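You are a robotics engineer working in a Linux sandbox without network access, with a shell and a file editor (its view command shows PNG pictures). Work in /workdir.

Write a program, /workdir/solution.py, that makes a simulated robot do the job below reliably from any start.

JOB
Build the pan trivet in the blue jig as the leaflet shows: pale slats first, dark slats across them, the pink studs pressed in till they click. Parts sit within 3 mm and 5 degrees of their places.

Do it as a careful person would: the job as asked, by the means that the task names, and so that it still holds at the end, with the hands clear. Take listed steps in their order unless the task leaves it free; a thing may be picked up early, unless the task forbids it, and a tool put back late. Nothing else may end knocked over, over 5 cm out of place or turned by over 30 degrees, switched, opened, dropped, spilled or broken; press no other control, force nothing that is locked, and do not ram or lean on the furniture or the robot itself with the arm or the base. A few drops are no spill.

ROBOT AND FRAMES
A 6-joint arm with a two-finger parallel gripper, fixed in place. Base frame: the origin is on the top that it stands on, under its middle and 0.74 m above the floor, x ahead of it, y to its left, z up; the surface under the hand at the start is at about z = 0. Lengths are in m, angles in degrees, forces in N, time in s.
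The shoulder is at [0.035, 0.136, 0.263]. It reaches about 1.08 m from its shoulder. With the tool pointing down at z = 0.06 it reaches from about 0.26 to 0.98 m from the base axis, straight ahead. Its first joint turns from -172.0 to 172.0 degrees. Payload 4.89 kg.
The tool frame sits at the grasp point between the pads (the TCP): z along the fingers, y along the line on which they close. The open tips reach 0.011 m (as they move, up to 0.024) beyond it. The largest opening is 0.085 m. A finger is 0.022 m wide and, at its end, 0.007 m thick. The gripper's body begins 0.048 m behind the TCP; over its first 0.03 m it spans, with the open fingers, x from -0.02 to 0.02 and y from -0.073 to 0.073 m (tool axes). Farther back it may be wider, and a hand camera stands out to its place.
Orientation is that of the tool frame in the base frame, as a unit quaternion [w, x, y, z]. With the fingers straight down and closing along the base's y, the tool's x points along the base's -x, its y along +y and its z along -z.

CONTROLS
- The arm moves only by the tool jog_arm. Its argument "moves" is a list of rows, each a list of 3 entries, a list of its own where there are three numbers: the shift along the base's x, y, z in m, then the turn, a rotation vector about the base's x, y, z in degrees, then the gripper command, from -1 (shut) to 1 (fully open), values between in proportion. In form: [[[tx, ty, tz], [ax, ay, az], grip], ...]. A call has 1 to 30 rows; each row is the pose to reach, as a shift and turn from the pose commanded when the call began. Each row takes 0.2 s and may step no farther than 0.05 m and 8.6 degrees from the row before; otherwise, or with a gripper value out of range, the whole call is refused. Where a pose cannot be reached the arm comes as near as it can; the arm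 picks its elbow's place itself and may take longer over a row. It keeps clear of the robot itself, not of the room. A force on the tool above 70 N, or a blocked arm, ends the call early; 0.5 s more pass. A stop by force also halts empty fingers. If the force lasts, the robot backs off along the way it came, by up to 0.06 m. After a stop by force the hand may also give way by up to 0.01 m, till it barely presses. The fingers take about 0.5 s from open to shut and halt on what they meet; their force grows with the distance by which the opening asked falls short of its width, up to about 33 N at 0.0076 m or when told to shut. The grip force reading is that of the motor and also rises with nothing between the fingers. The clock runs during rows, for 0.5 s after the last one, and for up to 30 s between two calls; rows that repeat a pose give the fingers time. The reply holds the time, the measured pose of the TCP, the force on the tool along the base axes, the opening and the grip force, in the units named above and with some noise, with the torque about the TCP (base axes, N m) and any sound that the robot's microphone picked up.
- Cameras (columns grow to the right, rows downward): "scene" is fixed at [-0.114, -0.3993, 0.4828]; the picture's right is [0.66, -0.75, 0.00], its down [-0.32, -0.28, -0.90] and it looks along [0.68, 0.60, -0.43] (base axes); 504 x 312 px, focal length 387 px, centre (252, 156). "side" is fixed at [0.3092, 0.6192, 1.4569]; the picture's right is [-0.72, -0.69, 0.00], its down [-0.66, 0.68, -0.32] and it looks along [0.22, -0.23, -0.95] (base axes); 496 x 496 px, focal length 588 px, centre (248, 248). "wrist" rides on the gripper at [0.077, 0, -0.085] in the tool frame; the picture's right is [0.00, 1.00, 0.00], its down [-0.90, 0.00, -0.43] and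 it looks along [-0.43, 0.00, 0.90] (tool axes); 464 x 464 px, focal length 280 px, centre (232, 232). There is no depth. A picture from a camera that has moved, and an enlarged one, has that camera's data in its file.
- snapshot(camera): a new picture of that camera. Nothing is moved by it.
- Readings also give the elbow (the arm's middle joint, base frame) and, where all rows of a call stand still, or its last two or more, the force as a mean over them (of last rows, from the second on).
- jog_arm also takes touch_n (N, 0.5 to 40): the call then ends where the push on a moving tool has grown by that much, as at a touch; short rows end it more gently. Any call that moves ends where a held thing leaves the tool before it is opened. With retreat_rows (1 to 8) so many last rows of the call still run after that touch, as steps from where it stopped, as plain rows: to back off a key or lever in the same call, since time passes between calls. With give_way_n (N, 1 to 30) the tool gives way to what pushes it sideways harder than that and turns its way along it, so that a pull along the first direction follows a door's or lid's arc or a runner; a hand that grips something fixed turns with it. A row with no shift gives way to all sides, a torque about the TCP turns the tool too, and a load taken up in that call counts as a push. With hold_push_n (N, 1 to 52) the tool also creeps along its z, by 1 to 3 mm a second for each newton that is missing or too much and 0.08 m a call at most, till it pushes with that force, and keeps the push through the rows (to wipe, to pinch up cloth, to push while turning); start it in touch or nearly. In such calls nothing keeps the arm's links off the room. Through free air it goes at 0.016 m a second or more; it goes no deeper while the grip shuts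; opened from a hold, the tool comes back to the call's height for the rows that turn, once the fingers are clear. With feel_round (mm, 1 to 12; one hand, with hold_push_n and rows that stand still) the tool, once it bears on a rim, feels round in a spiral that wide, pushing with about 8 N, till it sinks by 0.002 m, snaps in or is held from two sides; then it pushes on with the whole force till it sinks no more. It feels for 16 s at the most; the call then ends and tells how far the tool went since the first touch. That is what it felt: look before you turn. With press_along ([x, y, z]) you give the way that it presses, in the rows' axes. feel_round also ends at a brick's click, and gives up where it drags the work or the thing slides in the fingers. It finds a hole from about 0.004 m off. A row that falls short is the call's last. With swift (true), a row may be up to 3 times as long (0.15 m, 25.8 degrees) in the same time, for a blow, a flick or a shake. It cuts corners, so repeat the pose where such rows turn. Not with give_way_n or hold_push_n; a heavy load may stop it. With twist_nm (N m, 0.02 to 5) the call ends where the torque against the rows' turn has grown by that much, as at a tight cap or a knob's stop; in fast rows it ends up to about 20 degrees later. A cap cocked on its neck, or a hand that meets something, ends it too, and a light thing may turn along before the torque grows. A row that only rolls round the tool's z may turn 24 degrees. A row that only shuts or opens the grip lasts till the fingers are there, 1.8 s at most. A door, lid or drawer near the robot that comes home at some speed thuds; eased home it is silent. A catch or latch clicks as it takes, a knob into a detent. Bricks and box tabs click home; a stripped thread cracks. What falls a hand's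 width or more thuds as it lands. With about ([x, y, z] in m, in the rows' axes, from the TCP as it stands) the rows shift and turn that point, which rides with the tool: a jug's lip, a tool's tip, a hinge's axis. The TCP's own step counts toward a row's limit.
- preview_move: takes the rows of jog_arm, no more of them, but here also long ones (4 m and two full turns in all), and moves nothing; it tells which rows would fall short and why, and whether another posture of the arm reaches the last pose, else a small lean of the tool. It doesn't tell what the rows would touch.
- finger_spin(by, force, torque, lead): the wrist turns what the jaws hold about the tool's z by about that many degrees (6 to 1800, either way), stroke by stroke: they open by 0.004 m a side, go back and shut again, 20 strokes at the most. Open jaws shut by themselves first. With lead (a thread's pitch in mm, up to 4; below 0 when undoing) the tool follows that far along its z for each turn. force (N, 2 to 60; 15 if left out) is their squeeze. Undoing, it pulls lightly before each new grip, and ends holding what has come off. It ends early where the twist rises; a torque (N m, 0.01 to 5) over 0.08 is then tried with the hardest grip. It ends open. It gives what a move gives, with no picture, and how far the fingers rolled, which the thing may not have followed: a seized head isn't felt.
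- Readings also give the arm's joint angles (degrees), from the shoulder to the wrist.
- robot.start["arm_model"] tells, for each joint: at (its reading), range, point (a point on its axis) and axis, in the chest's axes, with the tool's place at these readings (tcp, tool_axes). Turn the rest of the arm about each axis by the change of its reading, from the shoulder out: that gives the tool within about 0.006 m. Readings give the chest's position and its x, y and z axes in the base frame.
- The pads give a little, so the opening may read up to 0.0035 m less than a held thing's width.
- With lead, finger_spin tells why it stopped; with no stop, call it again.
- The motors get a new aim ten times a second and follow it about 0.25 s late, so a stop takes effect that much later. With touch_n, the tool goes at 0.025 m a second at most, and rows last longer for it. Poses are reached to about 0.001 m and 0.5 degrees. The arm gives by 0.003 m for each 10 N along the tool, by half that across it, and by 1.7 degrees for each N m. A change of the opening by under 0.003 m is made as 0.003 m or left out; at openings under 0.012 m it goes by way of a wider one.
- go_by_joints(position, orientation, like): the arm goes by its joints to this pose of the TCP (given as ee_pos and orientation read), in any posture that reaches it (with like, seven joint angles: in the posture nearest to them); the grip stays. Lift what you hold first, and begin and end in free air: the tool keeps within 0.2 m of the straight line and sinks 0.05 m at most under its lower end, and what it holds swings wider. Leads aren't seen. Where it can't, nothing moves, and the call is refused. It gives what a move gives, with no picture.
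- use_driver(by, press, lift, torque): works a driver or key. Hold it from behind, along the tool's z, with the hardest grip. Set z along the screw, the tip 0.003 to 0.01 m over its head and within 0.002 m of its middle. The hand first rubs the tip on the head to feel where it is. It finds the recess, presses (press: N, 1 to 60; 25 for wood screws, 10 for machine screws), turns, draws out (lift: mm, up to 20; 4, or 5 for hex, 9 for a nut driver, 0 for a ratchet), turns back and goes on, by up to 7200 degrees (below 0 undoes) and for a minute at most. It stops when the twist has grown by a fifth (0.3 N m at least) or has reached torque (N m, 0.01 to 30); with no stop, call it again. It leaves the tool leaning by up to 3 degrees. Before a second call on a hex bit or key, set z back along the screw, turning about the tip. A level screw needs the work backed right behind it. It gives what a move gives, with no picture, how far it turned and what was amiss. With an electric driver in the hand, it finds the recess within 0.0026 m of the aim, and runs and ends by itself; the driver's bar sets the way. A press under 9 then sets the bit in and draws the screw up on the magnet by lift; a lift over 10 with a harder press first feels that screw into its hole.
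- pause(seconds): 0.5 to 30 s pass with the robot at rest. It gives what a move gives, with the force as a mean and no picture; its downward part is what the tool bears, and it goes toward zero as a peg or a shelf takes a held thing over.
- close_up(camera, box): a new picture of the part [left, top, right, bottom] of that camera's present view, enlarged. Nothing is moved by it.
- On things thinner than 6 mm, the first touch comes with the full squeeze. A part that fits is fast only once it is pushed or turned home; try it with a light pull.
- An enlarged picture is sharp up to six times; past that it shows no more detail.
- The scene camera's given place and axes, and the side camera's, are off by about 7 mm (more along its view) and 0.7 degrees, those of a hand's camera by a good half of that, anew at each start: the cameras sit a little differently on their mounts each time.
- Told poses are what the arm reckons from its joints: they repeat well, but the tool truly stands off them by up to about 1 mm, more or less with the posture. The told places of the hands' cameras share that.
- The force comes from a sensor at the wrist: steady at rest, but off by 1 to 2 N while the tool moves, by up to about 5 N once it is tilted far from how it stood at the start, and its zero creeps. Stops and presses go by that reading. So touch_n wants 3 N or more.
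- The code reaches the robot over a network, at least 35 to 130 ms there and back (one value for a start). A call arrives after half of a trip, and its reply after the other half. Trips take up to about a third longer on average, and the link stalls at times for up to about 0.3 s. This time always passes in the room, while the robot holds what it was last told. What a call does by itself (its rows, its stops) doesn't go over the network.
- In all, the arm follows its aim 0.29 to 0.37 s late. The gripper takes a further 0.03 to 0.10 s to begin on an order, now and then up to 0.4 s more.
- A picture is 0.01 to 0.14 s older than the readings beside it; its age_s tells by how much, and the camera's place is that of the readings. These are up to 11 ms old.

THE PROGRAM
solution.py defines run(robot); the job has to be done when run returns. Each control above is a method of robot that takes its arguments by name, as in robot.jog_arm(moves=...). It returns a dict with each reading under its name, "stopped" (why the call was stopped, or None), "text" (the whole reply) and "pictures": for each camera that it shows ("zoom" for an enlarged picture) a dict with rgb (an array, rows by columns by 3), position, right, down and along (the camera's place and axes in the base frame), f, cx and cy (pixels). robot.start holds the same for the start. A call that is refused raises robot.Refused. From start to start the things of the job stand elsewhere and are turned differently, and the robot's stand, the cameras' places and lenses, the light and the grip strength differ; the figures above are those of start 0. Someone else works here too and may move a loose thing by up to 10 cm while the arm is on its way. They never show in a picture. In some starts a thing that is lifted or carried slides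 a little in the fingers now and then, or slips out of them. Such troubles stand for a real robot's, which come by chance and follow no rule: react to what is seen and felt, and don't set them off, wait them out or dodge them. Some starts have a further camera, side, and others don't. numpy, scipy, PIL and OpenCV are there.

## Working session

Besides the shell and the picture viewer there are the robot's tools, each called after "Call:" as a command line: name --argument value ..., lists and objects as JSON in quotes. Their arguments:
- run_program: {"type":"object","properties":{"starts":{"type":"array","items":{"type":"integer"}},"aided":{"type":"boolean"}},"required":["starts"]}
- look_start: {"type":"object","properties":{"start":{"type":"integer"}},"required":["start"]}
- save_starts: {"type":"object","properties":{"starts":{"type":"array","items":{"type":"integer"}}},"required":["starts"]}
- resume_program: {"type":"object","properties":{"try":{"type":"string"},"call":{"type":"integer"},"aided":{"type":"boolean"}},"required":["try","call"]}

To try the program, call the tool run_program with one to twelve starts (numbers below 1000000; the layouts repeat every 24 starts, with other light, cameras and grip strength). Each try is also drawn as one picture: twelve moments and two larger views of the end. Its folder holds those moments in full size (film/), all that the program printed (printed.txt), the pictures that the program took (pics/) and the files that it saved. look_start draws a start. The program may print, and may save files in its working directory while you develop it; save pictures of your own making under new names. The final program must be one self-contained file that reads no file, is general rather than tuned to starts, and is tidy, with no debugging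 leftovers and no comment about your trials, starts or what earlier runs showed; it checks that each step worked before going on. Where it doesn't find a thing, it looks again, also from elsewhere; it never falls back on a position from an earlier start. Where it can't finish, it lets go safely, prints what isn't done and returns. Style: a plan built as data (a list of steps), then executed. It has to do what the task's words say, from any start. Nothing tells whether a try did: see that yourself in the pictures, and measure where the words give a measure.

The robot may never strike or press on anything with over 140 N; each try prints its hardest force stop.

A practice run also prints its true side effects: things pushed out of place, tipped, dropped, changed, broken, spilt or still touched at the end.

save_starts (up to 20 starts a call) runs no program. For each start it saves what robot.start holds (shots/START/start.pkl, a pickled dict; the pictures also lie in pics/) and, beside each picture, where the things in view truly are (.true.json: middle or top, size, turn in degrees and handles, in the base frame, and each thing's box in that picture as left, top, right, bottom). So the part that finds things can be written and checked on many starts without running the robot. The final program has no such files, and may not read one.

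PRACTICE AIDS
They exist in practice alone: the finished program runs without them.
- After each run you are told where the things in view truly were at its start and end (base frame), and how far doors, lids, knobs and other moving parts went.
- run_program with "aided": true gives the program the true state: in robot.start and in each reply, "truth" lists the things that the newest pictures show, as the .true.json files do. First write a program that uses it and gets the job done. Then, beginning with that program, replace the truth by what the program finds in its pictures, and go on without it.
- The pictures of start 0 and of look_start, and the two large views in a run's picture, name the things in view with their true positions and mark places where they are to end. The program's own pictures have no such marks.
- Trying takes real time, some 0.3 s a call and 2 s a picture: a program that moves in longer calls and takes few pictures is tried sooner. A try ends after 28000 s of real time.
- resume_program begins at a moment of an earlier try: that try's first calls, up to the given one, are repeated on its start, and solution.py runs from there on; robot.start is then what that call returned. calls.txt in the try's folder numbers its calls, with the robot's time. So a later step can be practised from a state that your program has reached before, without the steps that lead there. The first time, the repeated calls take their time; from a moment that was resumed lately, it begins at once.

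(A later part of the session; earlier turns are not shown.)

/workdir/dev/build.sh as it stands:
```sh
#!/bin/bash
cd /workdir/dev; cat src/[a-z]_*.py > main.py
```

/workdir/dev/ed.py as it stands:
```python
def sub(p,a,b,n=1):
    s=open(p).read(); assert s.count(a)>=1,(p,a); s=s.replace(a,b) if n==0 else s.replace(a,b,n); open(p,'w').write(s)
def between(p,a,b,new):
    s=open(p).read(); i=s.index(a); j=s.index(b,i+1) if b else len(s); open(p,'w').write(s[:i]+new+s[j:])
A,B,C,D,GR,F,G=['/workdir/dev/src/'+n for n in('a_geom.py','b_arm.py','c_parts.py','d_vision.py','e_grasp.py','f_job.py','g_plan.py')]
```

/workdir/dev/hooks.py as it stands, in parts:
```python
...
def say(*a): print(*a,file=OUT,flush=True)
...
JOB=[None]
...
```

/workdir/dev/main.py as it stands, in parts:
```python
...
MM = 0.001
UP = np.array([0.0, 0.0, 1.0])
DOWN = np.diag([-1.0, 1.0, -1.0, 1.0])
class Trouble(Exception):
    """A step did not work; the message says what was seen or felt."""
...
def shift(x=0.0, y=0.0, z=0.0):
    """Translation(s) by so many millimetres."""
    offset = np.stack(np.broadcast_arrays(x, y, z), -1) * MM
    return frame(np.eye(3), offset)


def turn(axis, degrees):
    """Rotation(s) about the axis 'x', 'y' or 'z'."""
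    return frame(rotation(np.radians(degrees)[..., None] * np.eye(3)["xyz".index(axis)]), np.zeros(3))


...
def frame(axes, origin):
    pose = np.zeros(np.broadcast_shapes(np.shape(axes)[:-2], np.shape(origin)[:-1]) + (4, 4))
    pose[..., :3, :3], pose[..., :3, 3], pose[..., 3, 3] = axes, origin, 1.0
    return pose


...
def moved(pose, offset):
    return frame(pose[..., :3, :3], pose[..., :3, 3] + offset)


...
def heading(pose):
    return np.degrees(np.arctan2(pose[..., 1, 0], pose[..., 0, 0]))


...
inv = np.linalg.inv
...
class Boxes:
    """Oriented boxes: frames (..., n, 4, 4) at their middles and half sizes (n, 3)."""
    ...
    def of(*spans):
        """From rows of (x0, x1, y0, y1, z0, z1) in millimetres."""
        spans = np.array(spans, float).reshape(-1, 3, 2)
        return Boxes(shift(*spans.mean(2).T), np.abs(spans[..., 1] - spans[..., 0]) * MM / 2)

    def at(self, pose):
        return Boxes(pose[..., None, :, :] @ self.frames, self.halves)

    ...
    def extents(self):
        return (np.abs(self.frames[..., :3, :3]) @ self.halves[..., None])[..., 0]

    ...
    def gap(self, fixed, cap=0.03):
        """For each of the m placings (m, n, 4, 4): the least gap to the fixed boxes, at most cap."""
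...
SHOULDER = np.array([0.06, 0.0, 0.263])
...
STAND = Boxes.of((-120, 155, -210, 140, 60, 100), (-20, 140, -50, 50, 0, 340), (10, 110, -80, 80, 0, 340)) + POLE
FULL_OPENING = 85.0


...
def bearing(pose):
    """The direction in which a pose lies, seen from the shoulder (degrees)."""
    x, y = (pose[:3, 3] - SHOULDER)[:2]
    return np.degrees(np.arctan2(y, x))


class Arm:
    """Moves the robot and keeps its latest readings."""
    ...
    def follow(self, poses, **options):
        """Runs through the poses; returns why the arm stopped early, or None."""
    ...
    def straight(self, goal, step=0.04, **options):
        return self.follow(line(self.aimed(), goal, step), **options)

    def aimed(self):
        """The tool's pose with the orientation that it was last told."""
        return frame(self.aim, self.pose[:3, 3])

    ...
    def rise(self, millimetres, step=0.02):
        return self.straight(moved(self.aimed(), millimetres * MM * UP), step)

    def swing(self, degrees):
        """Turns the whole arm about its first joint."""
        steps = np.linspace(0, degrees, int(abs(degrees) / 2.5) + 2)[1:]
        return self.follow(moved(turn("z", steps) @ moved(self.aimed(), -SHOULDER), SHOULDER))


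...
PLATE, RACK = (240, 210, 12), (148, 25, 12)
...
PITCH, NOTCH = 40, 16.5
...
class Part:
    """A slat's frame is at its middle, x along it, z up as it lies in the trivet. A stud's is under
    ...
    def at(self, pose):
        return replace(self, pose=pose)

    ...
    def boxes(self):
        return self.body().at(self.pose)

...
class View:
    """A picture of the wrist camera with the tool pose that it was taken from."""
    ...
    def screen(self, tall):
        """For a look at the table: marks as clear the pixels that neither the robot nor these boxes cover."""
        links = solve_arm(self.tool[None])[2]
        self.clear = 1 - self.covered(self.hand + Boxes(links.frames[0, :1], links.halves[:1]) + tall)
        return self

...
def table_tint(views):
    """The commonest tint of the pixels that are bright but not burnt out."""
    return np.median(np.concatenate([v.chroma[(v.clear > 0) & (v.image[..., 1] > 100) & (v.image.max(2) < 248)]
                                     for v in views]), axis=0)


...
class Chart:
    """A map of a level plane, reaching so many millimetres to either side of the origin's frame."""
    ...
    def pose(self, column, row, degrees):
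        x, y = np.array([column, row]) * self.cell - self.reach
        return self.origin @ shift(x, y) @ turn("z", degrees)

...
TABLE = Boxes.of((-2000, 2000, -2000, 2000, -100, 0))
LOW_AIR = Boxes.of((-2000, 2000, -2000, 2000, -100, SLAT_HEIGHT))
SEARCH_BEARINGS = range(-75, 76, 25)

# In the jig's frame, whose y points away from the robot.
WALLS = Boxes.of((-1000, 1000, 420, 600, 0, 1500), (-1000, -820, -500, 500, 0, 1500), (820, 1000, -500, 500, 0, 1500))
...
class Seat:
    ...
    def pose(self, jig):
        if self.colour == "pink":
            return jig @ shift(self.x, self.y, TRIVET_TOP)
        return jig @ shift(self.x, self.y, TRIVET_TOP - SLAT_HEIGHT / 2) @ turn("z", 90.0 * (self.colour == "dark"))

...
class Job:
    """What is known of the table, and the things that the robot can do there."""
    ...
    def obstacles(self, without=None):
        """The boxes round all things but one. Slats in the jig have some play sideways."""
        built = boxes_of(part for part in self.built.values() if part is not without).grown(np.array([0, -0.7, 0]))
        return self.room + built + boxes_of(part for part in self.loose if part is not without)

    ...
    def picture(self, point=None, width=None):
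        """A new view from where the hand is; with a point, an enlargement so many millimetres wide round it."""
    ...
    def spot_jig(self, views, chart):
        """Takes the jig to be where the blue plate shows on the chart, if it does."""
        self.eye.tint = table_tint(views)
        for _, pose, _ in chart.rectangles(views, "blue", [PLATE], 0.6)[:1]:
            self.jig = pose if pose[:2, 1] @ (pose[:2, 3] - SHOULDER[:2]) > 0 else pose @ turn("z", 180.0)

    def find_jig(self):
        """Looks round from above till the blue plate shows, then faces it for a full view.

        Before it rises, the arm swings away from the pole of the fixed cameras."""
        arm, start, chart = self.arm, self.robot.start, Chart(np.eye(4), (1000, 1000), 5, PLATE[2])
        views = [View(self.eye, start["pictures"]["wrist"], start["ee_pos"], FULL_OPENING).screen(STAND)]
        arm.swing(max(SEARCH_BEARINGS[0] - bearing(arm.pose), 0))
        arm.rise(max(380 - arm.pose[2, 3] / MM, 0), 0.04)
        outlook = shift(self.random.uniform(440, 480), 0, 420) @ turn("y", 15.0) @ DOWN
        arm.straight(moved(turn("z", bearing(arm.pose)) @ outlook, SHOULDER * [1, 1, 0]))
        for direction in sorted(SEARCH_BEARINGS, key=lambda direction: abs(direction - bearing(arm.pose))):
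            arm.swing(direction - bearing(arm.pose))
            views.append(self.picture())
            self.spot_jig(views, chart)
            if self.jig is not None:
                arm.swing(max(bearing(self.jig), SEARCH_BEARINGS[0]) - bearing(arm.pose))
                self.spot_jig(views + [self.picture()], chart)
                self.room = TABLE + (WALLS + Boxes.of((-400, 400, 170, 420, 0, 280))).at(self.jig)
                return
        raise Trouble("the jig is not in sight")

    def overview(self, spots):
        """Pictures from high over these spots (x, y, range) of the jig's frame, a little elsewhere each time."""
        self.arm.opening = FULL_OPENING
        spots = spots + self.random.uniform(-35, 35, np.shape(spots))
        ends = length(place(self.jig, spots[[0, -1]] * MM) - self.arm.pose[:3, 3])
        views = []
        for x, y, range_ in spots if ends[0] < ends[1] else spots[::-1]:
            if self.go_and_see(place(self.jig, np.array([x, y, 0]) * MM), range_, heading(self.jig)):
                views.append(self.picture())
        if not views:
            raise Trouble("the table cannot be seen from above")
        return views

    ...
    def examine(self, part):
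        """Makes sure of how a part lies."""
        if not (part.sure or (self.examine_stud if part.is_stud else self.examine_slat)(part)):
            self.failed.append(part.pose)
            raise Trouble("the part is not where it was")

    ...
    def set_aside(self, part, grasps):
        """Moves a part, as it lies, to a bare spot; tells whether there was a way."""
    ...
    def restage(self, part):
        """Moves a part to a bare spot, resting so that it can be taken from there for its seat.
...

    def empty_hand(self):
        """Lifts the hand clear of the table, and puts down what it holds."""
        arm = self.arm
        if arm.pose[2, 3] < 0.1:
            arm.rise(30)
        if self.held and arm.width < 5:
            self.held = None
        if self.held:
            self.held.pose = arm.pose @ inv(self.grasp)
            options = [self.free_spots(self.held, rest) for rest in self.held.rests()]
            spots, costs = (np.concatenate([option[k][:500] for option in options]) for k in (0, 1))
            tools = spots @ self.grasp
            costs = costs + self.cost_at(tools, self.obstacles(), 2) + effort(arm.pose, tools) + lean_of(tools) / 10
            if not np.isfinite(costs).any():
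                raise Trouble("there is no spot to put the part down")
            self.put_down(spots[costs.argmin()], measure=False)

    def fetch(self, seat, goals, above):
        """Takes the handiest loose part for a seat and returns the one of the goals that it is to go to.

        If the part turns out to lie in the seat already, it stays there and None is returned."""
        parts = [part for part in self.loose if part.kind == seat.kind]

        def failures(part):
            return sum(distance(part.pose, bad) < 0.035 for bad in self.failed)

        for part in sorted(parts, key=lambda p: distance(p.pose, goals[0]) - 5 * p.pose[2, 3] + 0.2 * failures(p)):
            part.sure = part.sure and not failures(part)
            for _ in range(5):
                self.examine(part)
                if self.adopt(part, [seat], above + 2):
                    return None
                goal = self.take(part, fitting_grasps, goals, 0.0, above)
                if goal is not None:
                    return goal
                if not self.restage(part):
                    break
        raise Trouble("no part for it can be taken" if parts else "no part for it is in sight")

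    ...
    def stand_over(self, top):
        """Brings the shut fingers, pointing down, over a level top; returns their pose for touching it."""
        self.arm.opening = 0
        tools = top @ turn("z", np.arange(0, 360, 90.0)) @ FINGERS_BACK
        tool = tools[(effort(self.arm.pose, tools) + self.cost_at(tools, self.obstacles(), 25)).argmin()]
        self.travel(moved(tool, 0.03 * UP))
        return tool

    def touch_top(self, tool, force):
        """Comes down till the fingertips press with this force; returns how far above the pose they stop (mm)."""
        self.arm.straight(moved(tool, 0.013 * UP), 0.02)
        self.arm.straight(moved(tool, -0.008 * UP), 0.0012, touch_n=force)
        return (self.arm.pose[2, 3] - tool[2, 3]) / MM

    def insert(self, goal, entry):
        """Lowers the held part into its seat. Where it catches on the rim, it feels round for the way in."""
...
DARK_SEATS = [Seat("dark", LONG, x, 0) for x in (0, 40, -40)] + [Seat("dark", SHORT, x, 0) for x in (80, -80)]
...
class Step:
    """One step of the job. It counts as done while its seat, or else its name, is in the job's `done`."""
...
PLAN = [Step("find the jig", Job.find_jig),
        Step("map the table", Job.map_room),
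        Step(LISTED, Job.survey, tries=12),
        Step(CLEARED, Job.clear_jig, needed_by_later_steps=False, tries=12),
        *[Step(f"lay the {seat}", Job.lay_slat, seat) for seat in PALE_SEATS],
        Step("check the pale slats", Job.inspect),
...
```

```bash
cd /workdir; cmp solution.py dev/main.py && echo same; cp solution.py dev/final_v1.py
ls runs/039_start2003/pics | tail -12; cat dev/src/e_grasp.py
```

```text
same
348_wrist.json
348_wrist.png
350_wrist.json
350_wrist.png
352_wrist.json
352_wrist.png
354_wrist.json
354_wrist.png
356_wrist.json
356_wrist.png
360_wrist.json
360_wrist.png


# ---------------------------------------------------------------- choosing grasps

PAD_HALF = 11
FINGERS_BACK = DOWN @ shift(z=-fingertip(0))
WAY_IN, WAY_UP = shift(z=-50), 15 * MM * UP


@dataclass
class Grasps:
    """Tool poses in a part's frame with a cost for each, by how much the tool may roll sideways (degrees),
    and the openings that it may come with (mm)."""
    poses: np.ndarray
    costs: np.ndarray
    rolls: tuple = (0,)
    openings: tuple = (30, 23)


@dataclass
class Pick:
    """How to take a part and where to: the tool's pose on it, and that pose in the part's frame once held."""
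    tool: np.ndarray
    opening: float
    grasp: np.ndarray
    goal: np.ndarray


def slat_grasps(slat, sides, pitches, depths):
    """Grasps on a slat's teeth from these sides (degrees round it), with the tool pitched along it and
    the pads reaching so deep. The camera is to be over the slat's near end."""
    spots = [s for s in (-60, -20, 20, 60) if abs(s) < slat.size / 2]
    side, along, pitch, depth = grid(sides, spots, pitches, depths)
    top = np.where(side % 180, SLAT_WIDTH, SLAT_HEIGHT) / 2
    height = top - depth + PAD_HALF * np.abs(np.sin(np.radians(pitch)))
    grasps = turn("x", side) @ shift(along, 0, height) @ turn("y", pitch) @ FINGERS_BACK
    cameras = grasps @ CAMERA
    end = (inv(cameras) @ shift(-slat.size / 2))[:, :3, 3]
    unseen = (end[:, 1] / end[:, 2] < -0.7) | (end[:, 1] / end[:, 2] > 0)
    beyond = cameras[:, 0, 3] < -slat.size / 2 * MM
    return Grasps(grasps, np.abs(along) / 25 + np.abs(pitch) / 8 + (max(depths) - depth) / 2 + 8 * unseen + 2 * beyond)


def fitting_grasps(part):
    """The grasps with which a part can be put into its seat.

    A stud is held across its head with its pin left free. A lying one is taken with the tool
    leaning one way, and set in with it leaning the other way."""
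    if part.colour == "pale":
        return slat_grasps(part, [0], np.arange(-30, 31, 10), [14])
    if part.colour == "dark":
        return slat_grasps(part, [0], [-10, 0, 10], [7])
    if part.pose[2, 2] > 0.9:
        spin, lean = grid(np.arange(0, 360, 15), (0, 15, 30))
        tips = turn("z", spin) @ shift(-5.0 * (lean > 0), 0, 2 + PAD_HALF * np.sin(np.radians(lean)))
        return Grasps(tips @ turn("y", lean) @ FINGERS_BACK, lean / 8)
    lean, flip = grid((30, 37, 45, 52, 60), (0, 180))
    tips = shift(PAD_HALF * np.cos(np.radians(lean)) + 1.2 - HEAD_RADIUS, 0, PAD_HALF * np.sin(np.radians(lean)) - 3.5)
    return Grasps(tips @ turn("y", lean) @ turn("z", flip) @ FINGERS_BACK, np.abs(lean - 45) / 10)


def carrying_grasps(part):
    """Grasps that hold a part anyhow, to turn it over or to move it to a place with more room."""
    if not part.is_stud:
        grasps = slat_grasps(part, [0, 90, 180, 270], np.arange(-50, 51, 10), [14, 11])
        return replace(grasps, rolls=(0, -8, 8, -15, 15, -22, 22))
    spin, lean, slide, depth = grid(np.arange(0, 360, 7.5), np.arange(-60, 61, 7.5), np.arange(-10.5, 11, 1.5), (2, 5))
    middle = place(part.pose, np.array([0, 0, 3 * MM]))
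    level = frame(turn("z", heading(part.pose @ turn("z", 90.0)))[:3, :3], middle)
    tools = level @ turn("z", spin) @ turn("y", lean) @ shift(slide, 0, -depth) @ FINGERS_BACK
    awry = np.abs(np.sin(np.radians(2 * spin))) * 4 + np.abs(np.cos(np.radians(spin)))
    return Grasps(inv(part.pose) @ tools, awry + np.abs(lean) / 15 + np.abs(slide) / 6 + (slide / 6) ** 4 + (depth < 5))


def lane_grasps(stud, jig):
    """Grasps from straight above on a stud that lies between two pale slats, where the pads just fit."""
    (x, y, _), (_, _, z) = place(inv(jig) @ stud.pose, np.outer([1, HEAD_HEIGHT / 2], UP) * MM) / MM
    spin, depth = grid((90, 270), np.arange(-2, 8))
    tools = jig @ shift(x, (y // PITCH + 0.5) * PITCH, z - depth) @ turn("z", spin) @ FINGERS_BACK
    return Grasps(inv(stud.pose) @ tools, np.abs(depth - 5) / 2, openings=(36, 30, 23))


def stances(part, rolls):
    """Poses from which a part may be taken alike, with a cost for each.

    A slat that is gripped with the tool rolled sideways more or less rights itself between the pads."""
    if part.is_stud:
        return part.pose[None], np.zeros(1)
    spin, roll = grid((0, 180), rolls)
    pivot = moved(part.pose, 6 * MM * UP)
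    return pivot @ turn("x", roll) @ inv(pivot) @ part.pose @ turn("z", spin), np.abs(roll) / 4


def lean_of(poses):
    return np.degrees(np.arccos(np.clip(-poses[..., 2, 2], -1, 1)))


def crowding(gaps):
    """The cost of passing so near to things."""
    return np.where(gaps < 0.6 * MM, np.inf, 1.5 * np.maximum(4 - gaps / MM, 0))


def strain(poses):
    """The cost of having a joint near its limit at these poses."""
    margins = np.abs(solve_arm(poses)[0][..., None] - JOINT_LIMITS).min((1, 2))
    return np.maximum(10 - margins, 0) / 4


def effort(start, poses):
    """The cost of the joints' way from one pose to each of the others, and of their standing there."""
    return np.abs(solve_arm(poses)[0] - solve_arm(start[None])[0]).max(-1) / 150 + strain(poses)
```

View /workdir/runs/039_start2003/film.png

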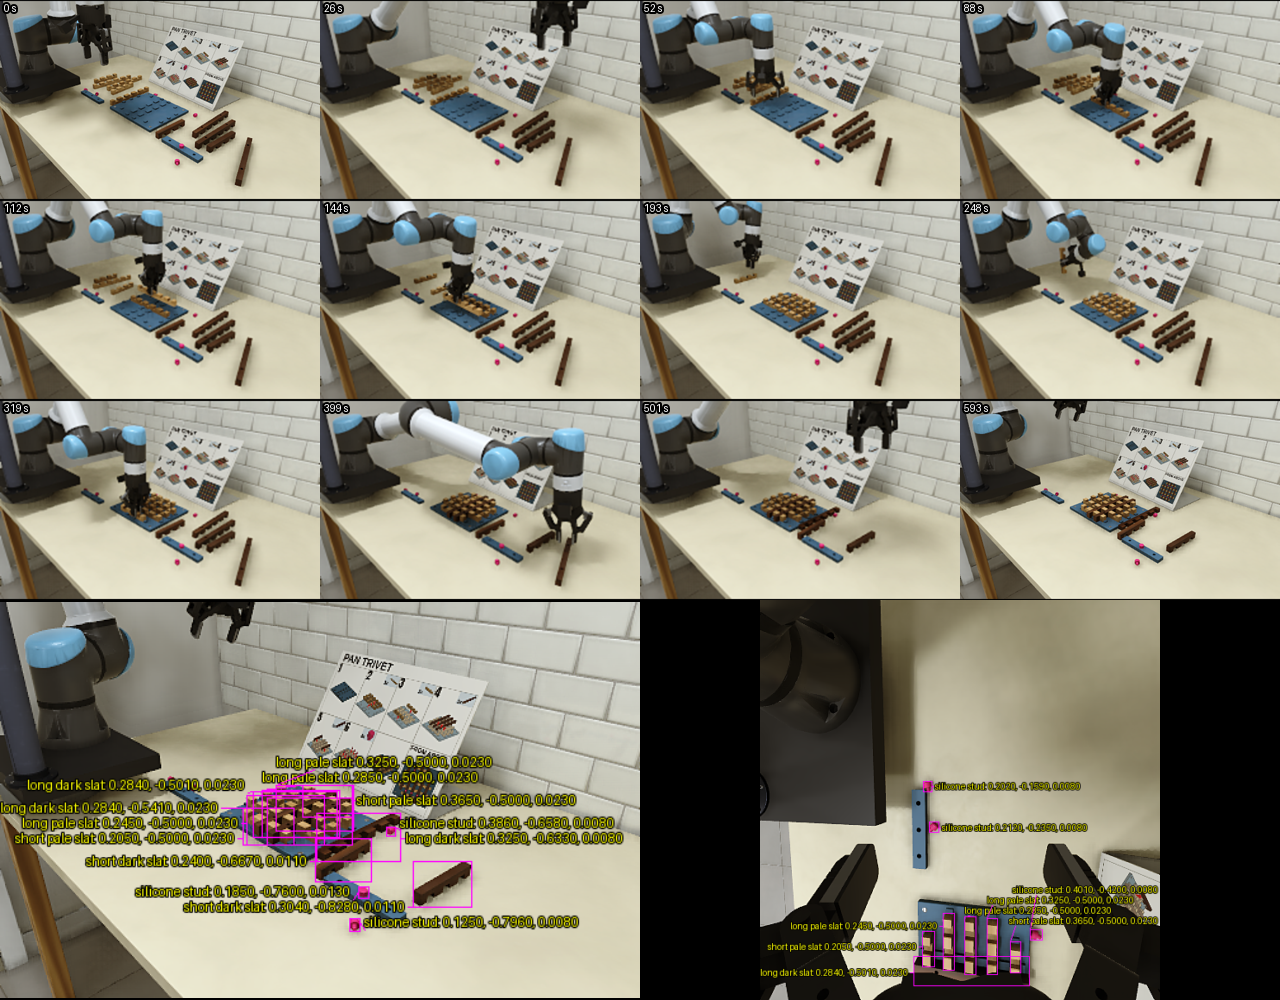

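```bash
cd /workdir/dev; python3 - <<'E'
from ed import *
sub(F,'''    def empty_hand(self):''','''    def draw_clear(self, slat):
        """Presses on a slat's top and draws it away from what it lies against; tells whether there was room."""
        arm, things = self.arm, self.obstacles(without=slat)[1:]
        ways = turn("z", np.arange(0, 360, 15.0))[:, :3, 0] * 0.03
        here, halfway, there = (slat.body().at(moved(slat.pose, share * ways)).gap(things) for share in (0, 0.3, 1))
        gains = np.where(halfway > np.minimum(here, 0) - MM, there - here, 0)
        if gains.max() < 5 * MM:
            return False
        tooth = (slat.pose @ shift(PITCH / 2))[:3, 3] + slat.boxes().extents()[0] * UP
        self.touch_top(self.stand_over(frame(turn("z", heading(slat.pose))[:3, :3], tooth)), 4)
        arm.straight(moved(arm.aimed(), ways[gains.argmax()]), 0.004, hold_push_n=6)
        arm.rise(40)
        slat.pose, slat.sure = moved(slat.pose, ways[gains.argmax()]), False
        return True

    def make_room(self, part):
        """Frees a part that cannot be gripped, by moving a loose neighbour or else the part; tells whether it could."""
        body = part.body().at(part.pose[None])
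        gaps = {other: body.gap(other.boxes())[0] for other in self.loose if other is not part}
        for other in [other for other in sorted(gaps, key=gaps.get) if gaps[other] < 0.02]:
            self.examine(other)
            if self.set_aside(other, carrying_grasps):
                return True
        return not part.is_stud and self.draw_clear(part)

    def empty_hand(self):''')
sub(F,'''            for _ in range(5):
                self.examine(part)''','''            for _ in range(8):
                self.examine(part)''')
sub(F,'''                if not self.restage(part):
                    break''','''                if not (self.restage(part) or self.make_room(part)):
                    break''')
E
./build.sh; python3 lint.py; cat exp6.py; tail -n 8 ../runs/039_start2003/calls.txt
cat > exp7.py <<'E'
# resume test: the pale slats and two long darks are already built
import hooks
from hooks import *
def run(robot):
    lp=M.Job.survey
    def s2(job):
        if not job.built:
            for seat in M.PALE_SEATS+M.DARK_SEATS[:2]:
                job.built[seat]=M.Part(seat.colour,seat.size,seat.pose(job.jig),True); job.done.add(seat)
            job.done.add('check the pale slats')
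        lp(job)
    M.PLAN[2]=M.Step(M.LISTED,s2,tries=12)
    del M.PLAN[-7:]
    hooks.run(robot)
E
cat > ../solution.py <<'E'
import sys; sys.path.insert(0,'/workdir/dev')
from exp7 import run
E
```

```text
1771 lines; longest 120
['            print(f"{step.name}: {trouble}")', '    print("not done: " + "; ".join(left) if left else "the trivet is built")']
# drops studs into the trivet on purpose, then lets the job go on
import sys; sys.path.insert(0,'/workdir/dev')
import hooks, main as M
from main import *
def dropper(k):
    def mess(job):
        rng=np.random.default_rng(int(abs(job.jig[0,3])*1e5)+k)
        x,y=[(60,20),(20,60),(100,20),(60,60)][k]; x*=rng.choice([-1,1]); y*=rng.choice([-1,1])
        part=min([p for p in job.loose if p.is_stud and not job.on_jig(p)],key=lambda p:distance(p.pose,job.jig)+rng.uniform(0,.2))
        job.examine(part)
        rest=max(part.rests(),key=lambda r:r[2,:3]@part.pose[2,:3])
        goals=job.jig@shift(x,y,52)@turn('z',np.arange(0,360,45.)+rng.uniform(0,45))@turn('y',rng.uniform(15,35))@rest
        goal=job.take(part,carrying_grasps,goals,rng.uniform(0,2,8),2)
        hooks.say('   MESS',x,y,goal is not None)
        if goal is not None: job.travel(goal@job.grasp); job.let_go()
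        job.done-={LISTED,CLEARED}
    return Step('mess %d'%k,mess,tries=2,needed_by_later_steps=False)
n=len(M.PLAN)
for k in (3,2,1,0): M.PLAN.insert(n-5+k,dropper(k))
run=hooks.run
310 582.5 s jog_arm
311 582.5 s snapshot
312 584.2 s jog_arm
313 584.2 s snapshot
314 590.2 s jog_arm
315 591.4 s jog_arm
316 591.5 s snapshot
317 592.9 s jog_arm
```

Call:
resume_program --try "039_start2003" --call 316

```text
start 2003: the program ran to its end; ended at 848 s after 139 calls; force stops 0; side effects: none; picture: runs/040_start2003/film.png
truly, at the start (base frame, m): long pale slat middle [0.309, -0.353, 0.011], turned 1.0 degrees; short pale slat middle [0.333, -0.265, 0.011], turned 6.0 degrees; long pale slat middle [0.384, -0.219, 0.011], turned 2.0 degrees; long pale slat middle [0.348, -0.165, 0.011], turned -4.0 degrees; short pale slat middle [0.348, -0.105, 0.011], turned 0.0 degrees; short dark slat middle [0.24, -0.662, 0.011], turned -2.0 degrees; long dark slat middle [0.372, -0.741, 0.011], turned 2.0 degrees; long dark slat middle [0.332, -0.79, 0.011], turned -1.0 degrees; short dark slat middle [0.304, -0.828, 0.011], turned -4.0 degrees; long dark slat middle [0.276, -0.925, 0.011], turned 20.0 degrees; silicone stud middle [0.202, -0.159, 0.008], turned -74.0 degrees; silicone stud middle [0.212, -0.235, 0.008], turned -132.0 degrees; silicone stud middle [0.401, -0.42, 0.008], turned 46.0 degrees; silicone stud middle [0.386, -0.658, 0.008], turned 5.0 degrees; silicone stud middle [0.185, -0.76, 0.013], turned -90.0 degrees; silicone stud middle [0.125, -0.796, 0.008], turned -137.0 degrees
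truly, at the end (base frame, m): long pale slat middle [0.285, -0.5, 0.023], turned -90.0 degrees; short pale slat middle [0.365, -0.5, 0.023], turned -90.0 degrees; long pale slat middle [0.325, -0.5, 0.023], turned -90.0 degrees; long pale slat middle [0.245, -0.5, 0.023], turned -90.0 degrees; short pale slat middle [0.205, -0.5, 0.023], turned -90.0 degrees; short dark slat middle [0.24, -0.667, 0.011], turned 2.0 degrees; long dark slat middle [0.284, -0.501, 0.023], turned 0.0 degrees; long dark slat middle [0.284, -0.541, 0.023], turned 0.0 degrees; short dark slat middle [0.304, -0.828, 0.011], turned -4.0 degrees; long dark slat middle [0.325, -0.633, 0.008], turned -1.0 degrees; silicone stud middle [0.202, -0.159, 0.008], turned -74.0 degrees; silicone stud middle [0.212, -0.235, 0.008], turned -132.0 degrees; silicone stud middle [0.401, -0.42, 0.008], turned 46.0 degrees; silicone stud middle [0.386, -0.658, 0.008], turned 5.0 degrees; silicone stud middle [0.185, -0.76, 0.013], turned -90.0 degrees; silicone stud middle [0.125, -0.796, 0.008], turned -137.0 degrees
find the jig: the jig is not in sight
find the jig: the jig is not in sight
find the jig: the jig is not in sight
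find the jig: the jig is not in sight
find the jig: the jig is not in sight
find the jig: the jig is not in sight
find the jig: the jig is not in sight
find the jig: the jig is not in sight
not done: find the jig; map the table; find the loose parts; clear the jig of stray studs; lay the long pale slat at (0, 0); lay the long pale slat at (0, 40); lay the long pale slat at (0, -40); lay the short pale slat at (0, 80); lay the short pale slat at (0, -80); check the pale slats; lay the long dark slat at (0, 0); lay the long dark slat at (40, 0); lay the long dark slat at (-40, 0); lay the short dark slat at (80, 0); lay the short dark slat at (-80, 0); check the dark slats
```

```bash
cd /workdir; d=$(ls -dt runs/*2003* | head -1); echo $d; cut -c1-200 $d/trace.txt | head -70
```

```text
runs/040_start2003
STEP find the jig t592 real379 call 0
    t633 swing<find_jig<carry_out err [ 15.4 -26.3  -0.2] F [0.8 0.3 1. ] w85.1 stopped in row 12: the arm was blocked (hand on something outside); th 
    t636 swing<find_jig<carry_out err [ 184.5 -111.4   -0.6] F [0.4 0.6 0.9] w85.1 stopped in row 3: the arm was blocked (hand on something outside); the 
TROUBLE the jig is not in sight call 19
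STEP find the jig t636 real412 call 19
    t642 swing<find_jig<carry_out err [  6.2 -17.8  -0.2] F [0.3 0.4 1.2] w85.1 stopped in row 3: the arm was blocked (hand on something outside); the 
    t651 swing<find_jig<carry_out err [ 170.4 -100.9   -0.4] F [1.2 1.  1.2] w85.1 stopped in row 12: the arm was blocked; the commanded pose is now the  
TROUBLE the jig is not in sight call 36
STEP find the jig t669 real439 call 36
    t694 swing<find_jig<carry_out err [ 1.9 -2.  -0.3] F [0.8 0.1 1. ] w85.1 stopped in row 11: the arm was blocked; the commanded pose is now the  
    t696 swing<find_jig<carry_out err [ 167.9 -100.1   -0.2] F [0.8 0.8 1.2] w85.1 stopped in row 3: the arm was blocked (hand on something outside); the 
TROUBLE the jig is not in sight call 53
STEP find the jig t696 real462 call 53
    t710 swing<find_jig<carry_out err [167.  -98.7  -0.7] F [0.4 0.2 0.9] w85.1 stopped in row 12: the arm was blocked (hand on something outside); th 
TROUBLE the jig is not in sight call 70
STEP find the jig t728 real488 call 70
    t753 swing<find_jig<carry_out err [ 21.9 -32.   -0.6] F [0.7 0.5 0.8] w85.1 stopped in row 11: the arm was blocked (hand on something outside); th 
    t755 swing<find_jig<carry_out err [ 194.2 -107.3   -0.3] F [0.6 0.3 0.4] w85.1 stopped in row 3: the arm was blocked (hand on something outside); the 
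TROUBLE the jig is not in sight call 87
STEP find the jig t755 real511 call 87
    t759 find_jig<carry_out<run err [-8.3 -9.8 -0.8] F [0.5 0.1 0.6] w85.1 stopped in row 2: the arm was blocked (hand on something outside); the 
    t761 swing<find_jig<carry_out err [ 14.8 -24.7   0. ] F [0.6 0.3 0.6] w85.1 stopped in row 3: the arm was blocked (hand on something outside); the 
    t769 swing<find_jig<carry_out err [ 182.5 -110.3   -0.4] F [0.8 0.7 0.7] w85.1 stopped in row 12: the arm was blocked (hand on something outside); th 
TROUBLE the jig is not in sight call 104
STEP find the jig t787 real535 call 104
    t812 swing<find_jig<carry_out err [ 14.8 -26.4  -0.2] F [0.4 0.4 0.4] w85.1 stopped in row 11: the arm was blocked (hand on something outside); th 
    t814 swing<find_jig<carry_out err [ 184.2 -100.    -0.5] F [0.3 0.1 0.5] w85.1 stopped in row 3: the arm was blocked; the commanded pose is now the m 
TROUBLE the jig is not in sight call 121
STEP find the jig t814 real556 call 121
    t818 find_jig<carry_out<run err [ -9.2 -10.6   0.4] F [0.6 0.  0.5] w85.1 stopped in row 2: the arm was blocked; the commanded pose is now the m 
    t820 swing<find_jig<carry_out err [  8.1 -18.1  -0.3] F [0.5 0.3 0.1] w85.1 stopped in row 2: the arm was blocked (hand on something outside); the 
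    t829 swing<find_jig<carry_out err [ 171.3 -103.     0. ] F [0.2 0.5 0.5] w85.1 stopped in row 13: the arm was blocked; the commanded pose is now the  
TROUBLE the jig is not in sight call 138
END t848 real580 mount [ 0. -0.  0.  0.  0. -0.]
```

```bash
cd /workdir/dev; python3 - <<'E'
from ed import *
between(F,'    def find_jig(self):','    def overview(','''    def find_jig(self):
        """Looks from above to both sides of where the hand began till the blue plate shows, then faces it.

        Before it rises, the arm swings away from the pole of the fixed cameras."""
        arm, start, chart = self.arm, self.robot.start, Chart(np.eye(4), (1000, 1000), 5, PLATE[2])
        views = [View(self.eye, start["pictures"]["wrist"], start["ee_pos"], FULL_OPENING).screen(STAND)]
        middle = max(bearing(views[0].tool), LEAST_BEARING)
        arm.swing_to(middle)
        arm.rise(max(380 - arm.pose[2, 3] / MM, 0), 0.04)
        outlook = shift(self.random.uniform(420, 470), 0, 420) @ turn("y", 15.0) @ DOWN
        arm.straight(moved(turn("z", middle) @ outlook, SHOULDER * [1, 1, 0]))
        for aside in (0, -20, 20, -40, 40):
            arm.swing_to(middle + aside)
            views.append(self.picture())
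            self.spot_jig(views, chart)
            if self.jig is not None:
                arm.swing_to(bearing(self.jig))
                self.spot_jig(views + [self.picture()], chart)
                self.room = TABLE + (WALLS + Boxes.of((-400, 400, 170, 420, 0, 280))).at(self.jig)
                return
        raise Trouble("the jig is not in sight")

''')
sub(F,'SEARCH_BEARINGS = range(-75, 76, 25)\n','')
between(B,'    def swing(self, degrees):','','''    def swing_to(self, direction):
        """Turns the whole arm about its first joint to this bearing, keeping off the pole."""
        degrees = max(direction, LEAST_BEARING) - bearing(self.pose)
        steps = np.linspace(0, degrees, int(abs(degrees) / 2.5) + 2)[1:]
        return self.follow(moved(turn("z", steps) @ moved(self.aimed(), -SHOULDER), SHOULDER))
''')
sub(B,'FULL_OPENING = 85.0\n','FULL_OPENING, LEAST_BEARING = 85.0, -75.0\n')
E
./build.sh; python3 lint.py
cat > exp7.py <<'E'
# resume test: the pale slats and two long darks are already built
import hooks
from hooks import *
def run(robot):
    lp=M.Job.survey
    def fj(job):
        job.jig=shift(285,-500)@turn('z',-90.)
        job.room = TABLE + (WALLS + Boxes.of((-400, 400, 170, 420, 0, 280))).at(job.jig)
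        job.eye.tint=table_tint([job.picture()])
    def s2(job):
        if not job.built:
            for seat in M.PALE_SEATS+M.DARK_SEATS[:2]:
                job.built[seat]=M.Part(seat.colour,seat.size,seat.pose(job.jig),True); job.done.add(seat)
            job.done.add('check the pale slats')
        lp(job)
    M.PLAN[0]=M.Step('jig',fj)
    M.PLAN[2]=M.Step(M.LISTED,s2,tries=12)
    del M.PLAN[-7:]
    hooks.run(robot)
E
```

```text
1772 lines; longest 120
['            print(f"{step.name}: {trouble}")', '    print("not done: " + "; ".join(left) if left else "the trivet is built")']
```

Call:
resume_program --try "039_start2003" --call 316

```text
start 2003: the program ran to its end; ended at 887 s after 150 calls; force stops 0; side effects: none; picture: runs/041_start2003/film.png
truly, at the start (base frame, m): long pale slat middle [0.309, -0.353, 0.011], turned 1.0 degrees; short pale slat middle [0.333, -0.265, 0.011], turned 6.0 degrees; long pale slat middle [0.384, -0.219, 0.011], turned 2.0 degrees; long pale slat middle [0.348, -0.165, 0.011], turned -4.0 degrees; short pale slat middle [0.348, -0.105, 0.011], turned 0.0 degrees; short dark slat middle [0.24, -0.662, 0.011], turned -2.0 degrees; long dark slat middle [0.372, -0.741, 0.011], turned 2.0 degrees; long dark slat middle [0.332, -0.79, 0.011], turned -1.0 degrees; short dark slat middle [0.304, -0.828, 0.011], turned -4.0 degrees; long dark slat middle [0.276, -0.925, 0.011], turned 20.0 degrees; silicone stud middle [0.202, -0.159, 0.008], turned -74.0 degrees; silicone stud middle [0.212, -0.235, 0.008], turned -132.0 degrees; silicone stud middle [0.401, -0.42, 0.008], turned 46.0 degrees; silicone stud middle [0.386, -0.658, 0.008], turned 5.0 degrees; silicone stud middle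 [0.185, -0.76, 0.013], turned -90.0 degrees; silicone stud middle [0.125, -0.796, 0.008], turned -137.0 degrees
truly, at the end (base frame, m): long pale slat middle [0.285, -0.5, 0.023], turned -90.0 degrees; short pale slat middle [0.365, -0.5, 0.023], turned -90.0 degrees; long pale slat middle [0.325, -0.5, 0.023], turned -90.0 degrees; long pale slat middle [0.245, -0.5, 0.023], turned -90.0 degrees; short pale slat middle [0.205, -0.5, 0.023], turned -90.0 degrees; short dark slat middle [0.286, -0.58, 0.023], turned -180.0 degrees; long dark slat middle [0.285, -0.5, 0.023], turned 0.0 degrees; long dark slat middle [0.285, -0.54, 0.023], turned 0.0 degrees; short dark slat middle [0.284, -0.42, 0.023], turned 0.0 degrees; long dark slat middle [0.285, -0.46, 0.023], turned 180.0 degrees; silicone stud middle [0.202, -0.159, 0.008], turned -74.0 degrees; silicone stud middle [0.212, -0.235, 0.008], turned -132.0 degrees; silicone stud middle [0.401, -0.42, 0.008], turned 46.0 degrees; silicone stud middle [0.344, -0.743, 0.008], turned -64.0 degrees; silicone stud middle [0.185, -0.76, 0.013], turned -90.0 degrees; silicone stud middle [0.125, -0.796, 0.008], turned -137.0 degrees
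the trivet is built
```

```bash
cd /workdir; d=$(ls -dt runs/*2003* | head -1); echo $d; cut -c1-170 $d/trace.txt | grep -av "track\|grip<" | head -60
```

```text
runs/041_start2003
STEP jig t592 real0 call 0
STEP map the table t592 real0 call 1
STEP find the loose parts t634 real25 call 28
    parts [1, 2, 3, 4, 5] da130(328,18,10)1 da130(167,-46,11)1 da210(134,40,11)0 pi0(-81,114,7)0 pi0(157,98,7)0 pi0(-267,-73,7)0 pi0(-341,-83,7)0 pi0(296,-160,7)0 pi0(261
STEP clear the jig of stray studs t634 real33 call 28
STEP lay the long dark slat at (-40, 0) t634 real33 call 28
    examined 15 ('dark', 210) [134.8  39.2  12.8 -85.2 -83.8  57.6] z [-0.  -0.9 -0.4] True True
    choose None dark [134.8  39.2  12.8]
    choose None dark [134.8  39.2  12.8]
    choose None dark [134.8  39.2  12.8]
    examined 16 ('pink', 0) [157.9 101.4   7.4  73.1 -66.7  73.2] z [1. 0. 0.] True True
    choose pink open 30 lean 0/0 camup 0.0 tip [-2.  -5.9  3.8] t1.8
    choose pink open 30 lean 0/0 camup -0.0 tip [-5.  -4.5  3.6] t1.5
    t666 take<set_aside<make_room err [-0.2 -0.2  0.5] F [0.3 0.4 1.1] w30.0  
    t675 put_down<set_aside<make_room err [0.2 0.2 2.8] F [0.3 0.1 1.1] w17.5 stopped in row 13: the force on the tool changed by as much as was ask 
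    choose None dark [134.8  39.2  12.8]
    choose None dark [134.8  39.2  12.8]
    choose None dark [134.8  39.2  12.8]
    choose dark open 30 lean 25/20 camup 0.3 tip [20.   0.   3.8] t0.6
    choose dark open 30 lean 25/20 camup 0.3 tip [20.   0.   3.8] t0.3
    t688 take<set_aside<make_room err [-0.2 -0.1 -0.3] F [-0.2  0.7  0.5] w30.0  
    t700 put_down<set_aside<make_room err [0.4 0.  6.2] F [-0.2  0.4  0.8] w16.0 stopped in row 11: the force on the tool changed by as much as was ask 
    choose None dark [134.8  39.2  12.8]
    choose None dark [134.8  39.2  12.8]
    choose None dark [134.8  39.2  12.8]
    t712 touch_top<draw_clear<make_room err [0.8 0.3 0.9] F [0.1 0.4 0.9] w0.0  
    t714 draw_clear<make_room<fetch err [-0.3 -0.3 -1.2] F [0.6 1.8 5.4] w0.0  
    examined 20 ('dark', 210) [160.3  39.1   7.5 -69.9 -69.1  68.8] z [-0. -1. -0.] True True
    choose None dark [160.3  39.1   7.5]
    choose dark open 30 lean 30/60 camup 0.5 tip [-20.   -2.5   0. ] t0.1
    choose dark open 30 lean 30/60 camup 0.5 tip [-20.   -2.5   0. ] t0.1
    t732 take<restage<fetch err [-0.   0.1 -0.1] F [ 0.9 -0.2  0.8] w29.6  
    t745 put_down<restage<fetch err [-0.5 -0.   3. ] F [2.5 0.4 1.5] w22.0 stopped in row 14: the force on the tool changed by as much as was ask 
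    choose None dark [200.  -20.6 104.9]
    choose dark open 30 lean 50/40 camup -0.8 tip [-20.    0.    4.1] t0.3
    choose dark open 30 lean 50/40 camup -0.8 tip [-20.    0.    4.1] t0.2
    t757 take<restage<fetch err [-0.1 -0.9  0. ] F [ 1.6 -0.6  0.7] w30.8  
    t768 put_down<restage<fetch err [-0.1 -0.2  2.7] F [0.2 1.2 0. ] w16.0 stopped in row 13: the force on the tool changed by as much as was ask 
    examined 25 ('dark', 210) [281.   60.3  10.6   0.2  -0.3 -90.5] z [0. 0. 1.] True True
    choose dark open 30 lean 0/0 camup -0.0 tip [-20.   0.   4.] t0.0
    choose dark open 30 lean 0/0 camup 0.0 tip [-20.   0.   4.] t0.0
    t785 take<fetch<fill err [ 0.1  0.6 -0.3] F [-0.7  0.4  0.6] w29.6  
    t796 insert<fill<lay_slat err [-0.2  0.1  4.6] F [0.2 0.4 1.7] w16.0 stopped in row 16: the force on the tool changed by as much as was ask 
    t805 touch_top<lay_slat<carry_out err [ 0.3 -0.9  8.3] F [-0.4 -0.4  2. ] w0.0 stopped in row 19: the force on the tool changed by as much as was ask 
STEP lay the short dark slat at (80, 0) t807 real158 call 108
    examined 29 ('dark', 130) [  79.  -220.3   10.5   -0.2   -0.5   29.4] z [ 0. -0.  1.] True True
    choose dark open 30 lean 1/0 camup -0.0 tip [20.  0.  4.] t0.0
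    choose dark open 30 lean 1/0 camup -0.0 tip [20.  0.  4.] t0.0
    t827 take<fetch<fill err [ 0.4 -0.3 -0.2] F [ 0.2 -0.4  0.3] w29.6  
    t838 insert<fill<lay_slat err [ 1.  -1.1  2.2] F [-0.6  1.1  4.3] w16.0  
    t847 touch_top<lay_slat<carry_out err [ 0.4 -0.2  8.2] F [0.4 0.5 1.4] w0.0 stopped in row 18: the force on the tool changed by as much as was ask 
STEP lay the short dark slat at (-80, 0) t849 real189 call 129
    choose dark open 30 lean 0/0 camup 0.0 tip [20.  0.  4.] t0.0
    choose dark open 30 lean 0/0 camup -0.0 tip [20.  0.  4.] t0.0
    t855 take<fetch<fill err [0.6 0.2 0.3] F [-0.1  0.3  0.6] w30.0  
    t867 insert<fill<lay_slat err [-0.4  0.5  2. ] F [-0.2  1.   6.4] w16.0  
    t876 touch_top<lay_slat<carry_out err [-0.2  0.2  8.5] F [0.3 0.3 0.7] w0.0 stopped in row 18: the force on the tool changed by as much as was ask 
STEP check the dark slats t878 real210 call 145
END t887 real216 mount [-0.7 -0.5 -2.   0.2  0.1 -0.1]
```

```bash
cd /workdir/dev
cat > exp8.py <<'E'
# stress test: lets go of parts in mid-carry, then lets the job go on
import hooks, sys
from hooks import *
def run(robot):
    rng=np.random.default_rng(int(abs(robot.start['ee_pos'][0])*1e5)); fo=M.Arm.follow; dropped=set()
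    def f2(s,poses,**kw):
        job=hooks.JOB[0]; f=sys._getframe(1); names=[]
        while f: 
            names.append(f.f_code.co_name)
            if f.f_code.co_name=='fill': seat=f.f_locals['seat']
            f=f.f_back
        if 'travel' in names and 'insert' in names and job.held and seat not in dropped and names.count('f2')<2:
            dropped.add(seat)
            if rng.random()<(0.25 if job.held.is_stud else 0.5):
                k=rng.integers(1,len(poses)+1)
                if k>1: fo(s,poses[:k-1])
                s.opening=45; fo(s,poses[k-1:k]); s.opening=0; fo(s,s.aimed()[None])
                hooks.say('   DROP',job.held.kind,(inv(job.jig)@s.pose)[:3,3]*1000)
                return 'dropped'
        return fo(s,poses,**kw)
    M.Arm.follow=f2
    hooks.run(robot)
E
cat > ../solution.py <<'E'
import sys; sys.path.insert(0,'/workdir/dev')
from exp8 import run
E
```

```text
(no output)
```

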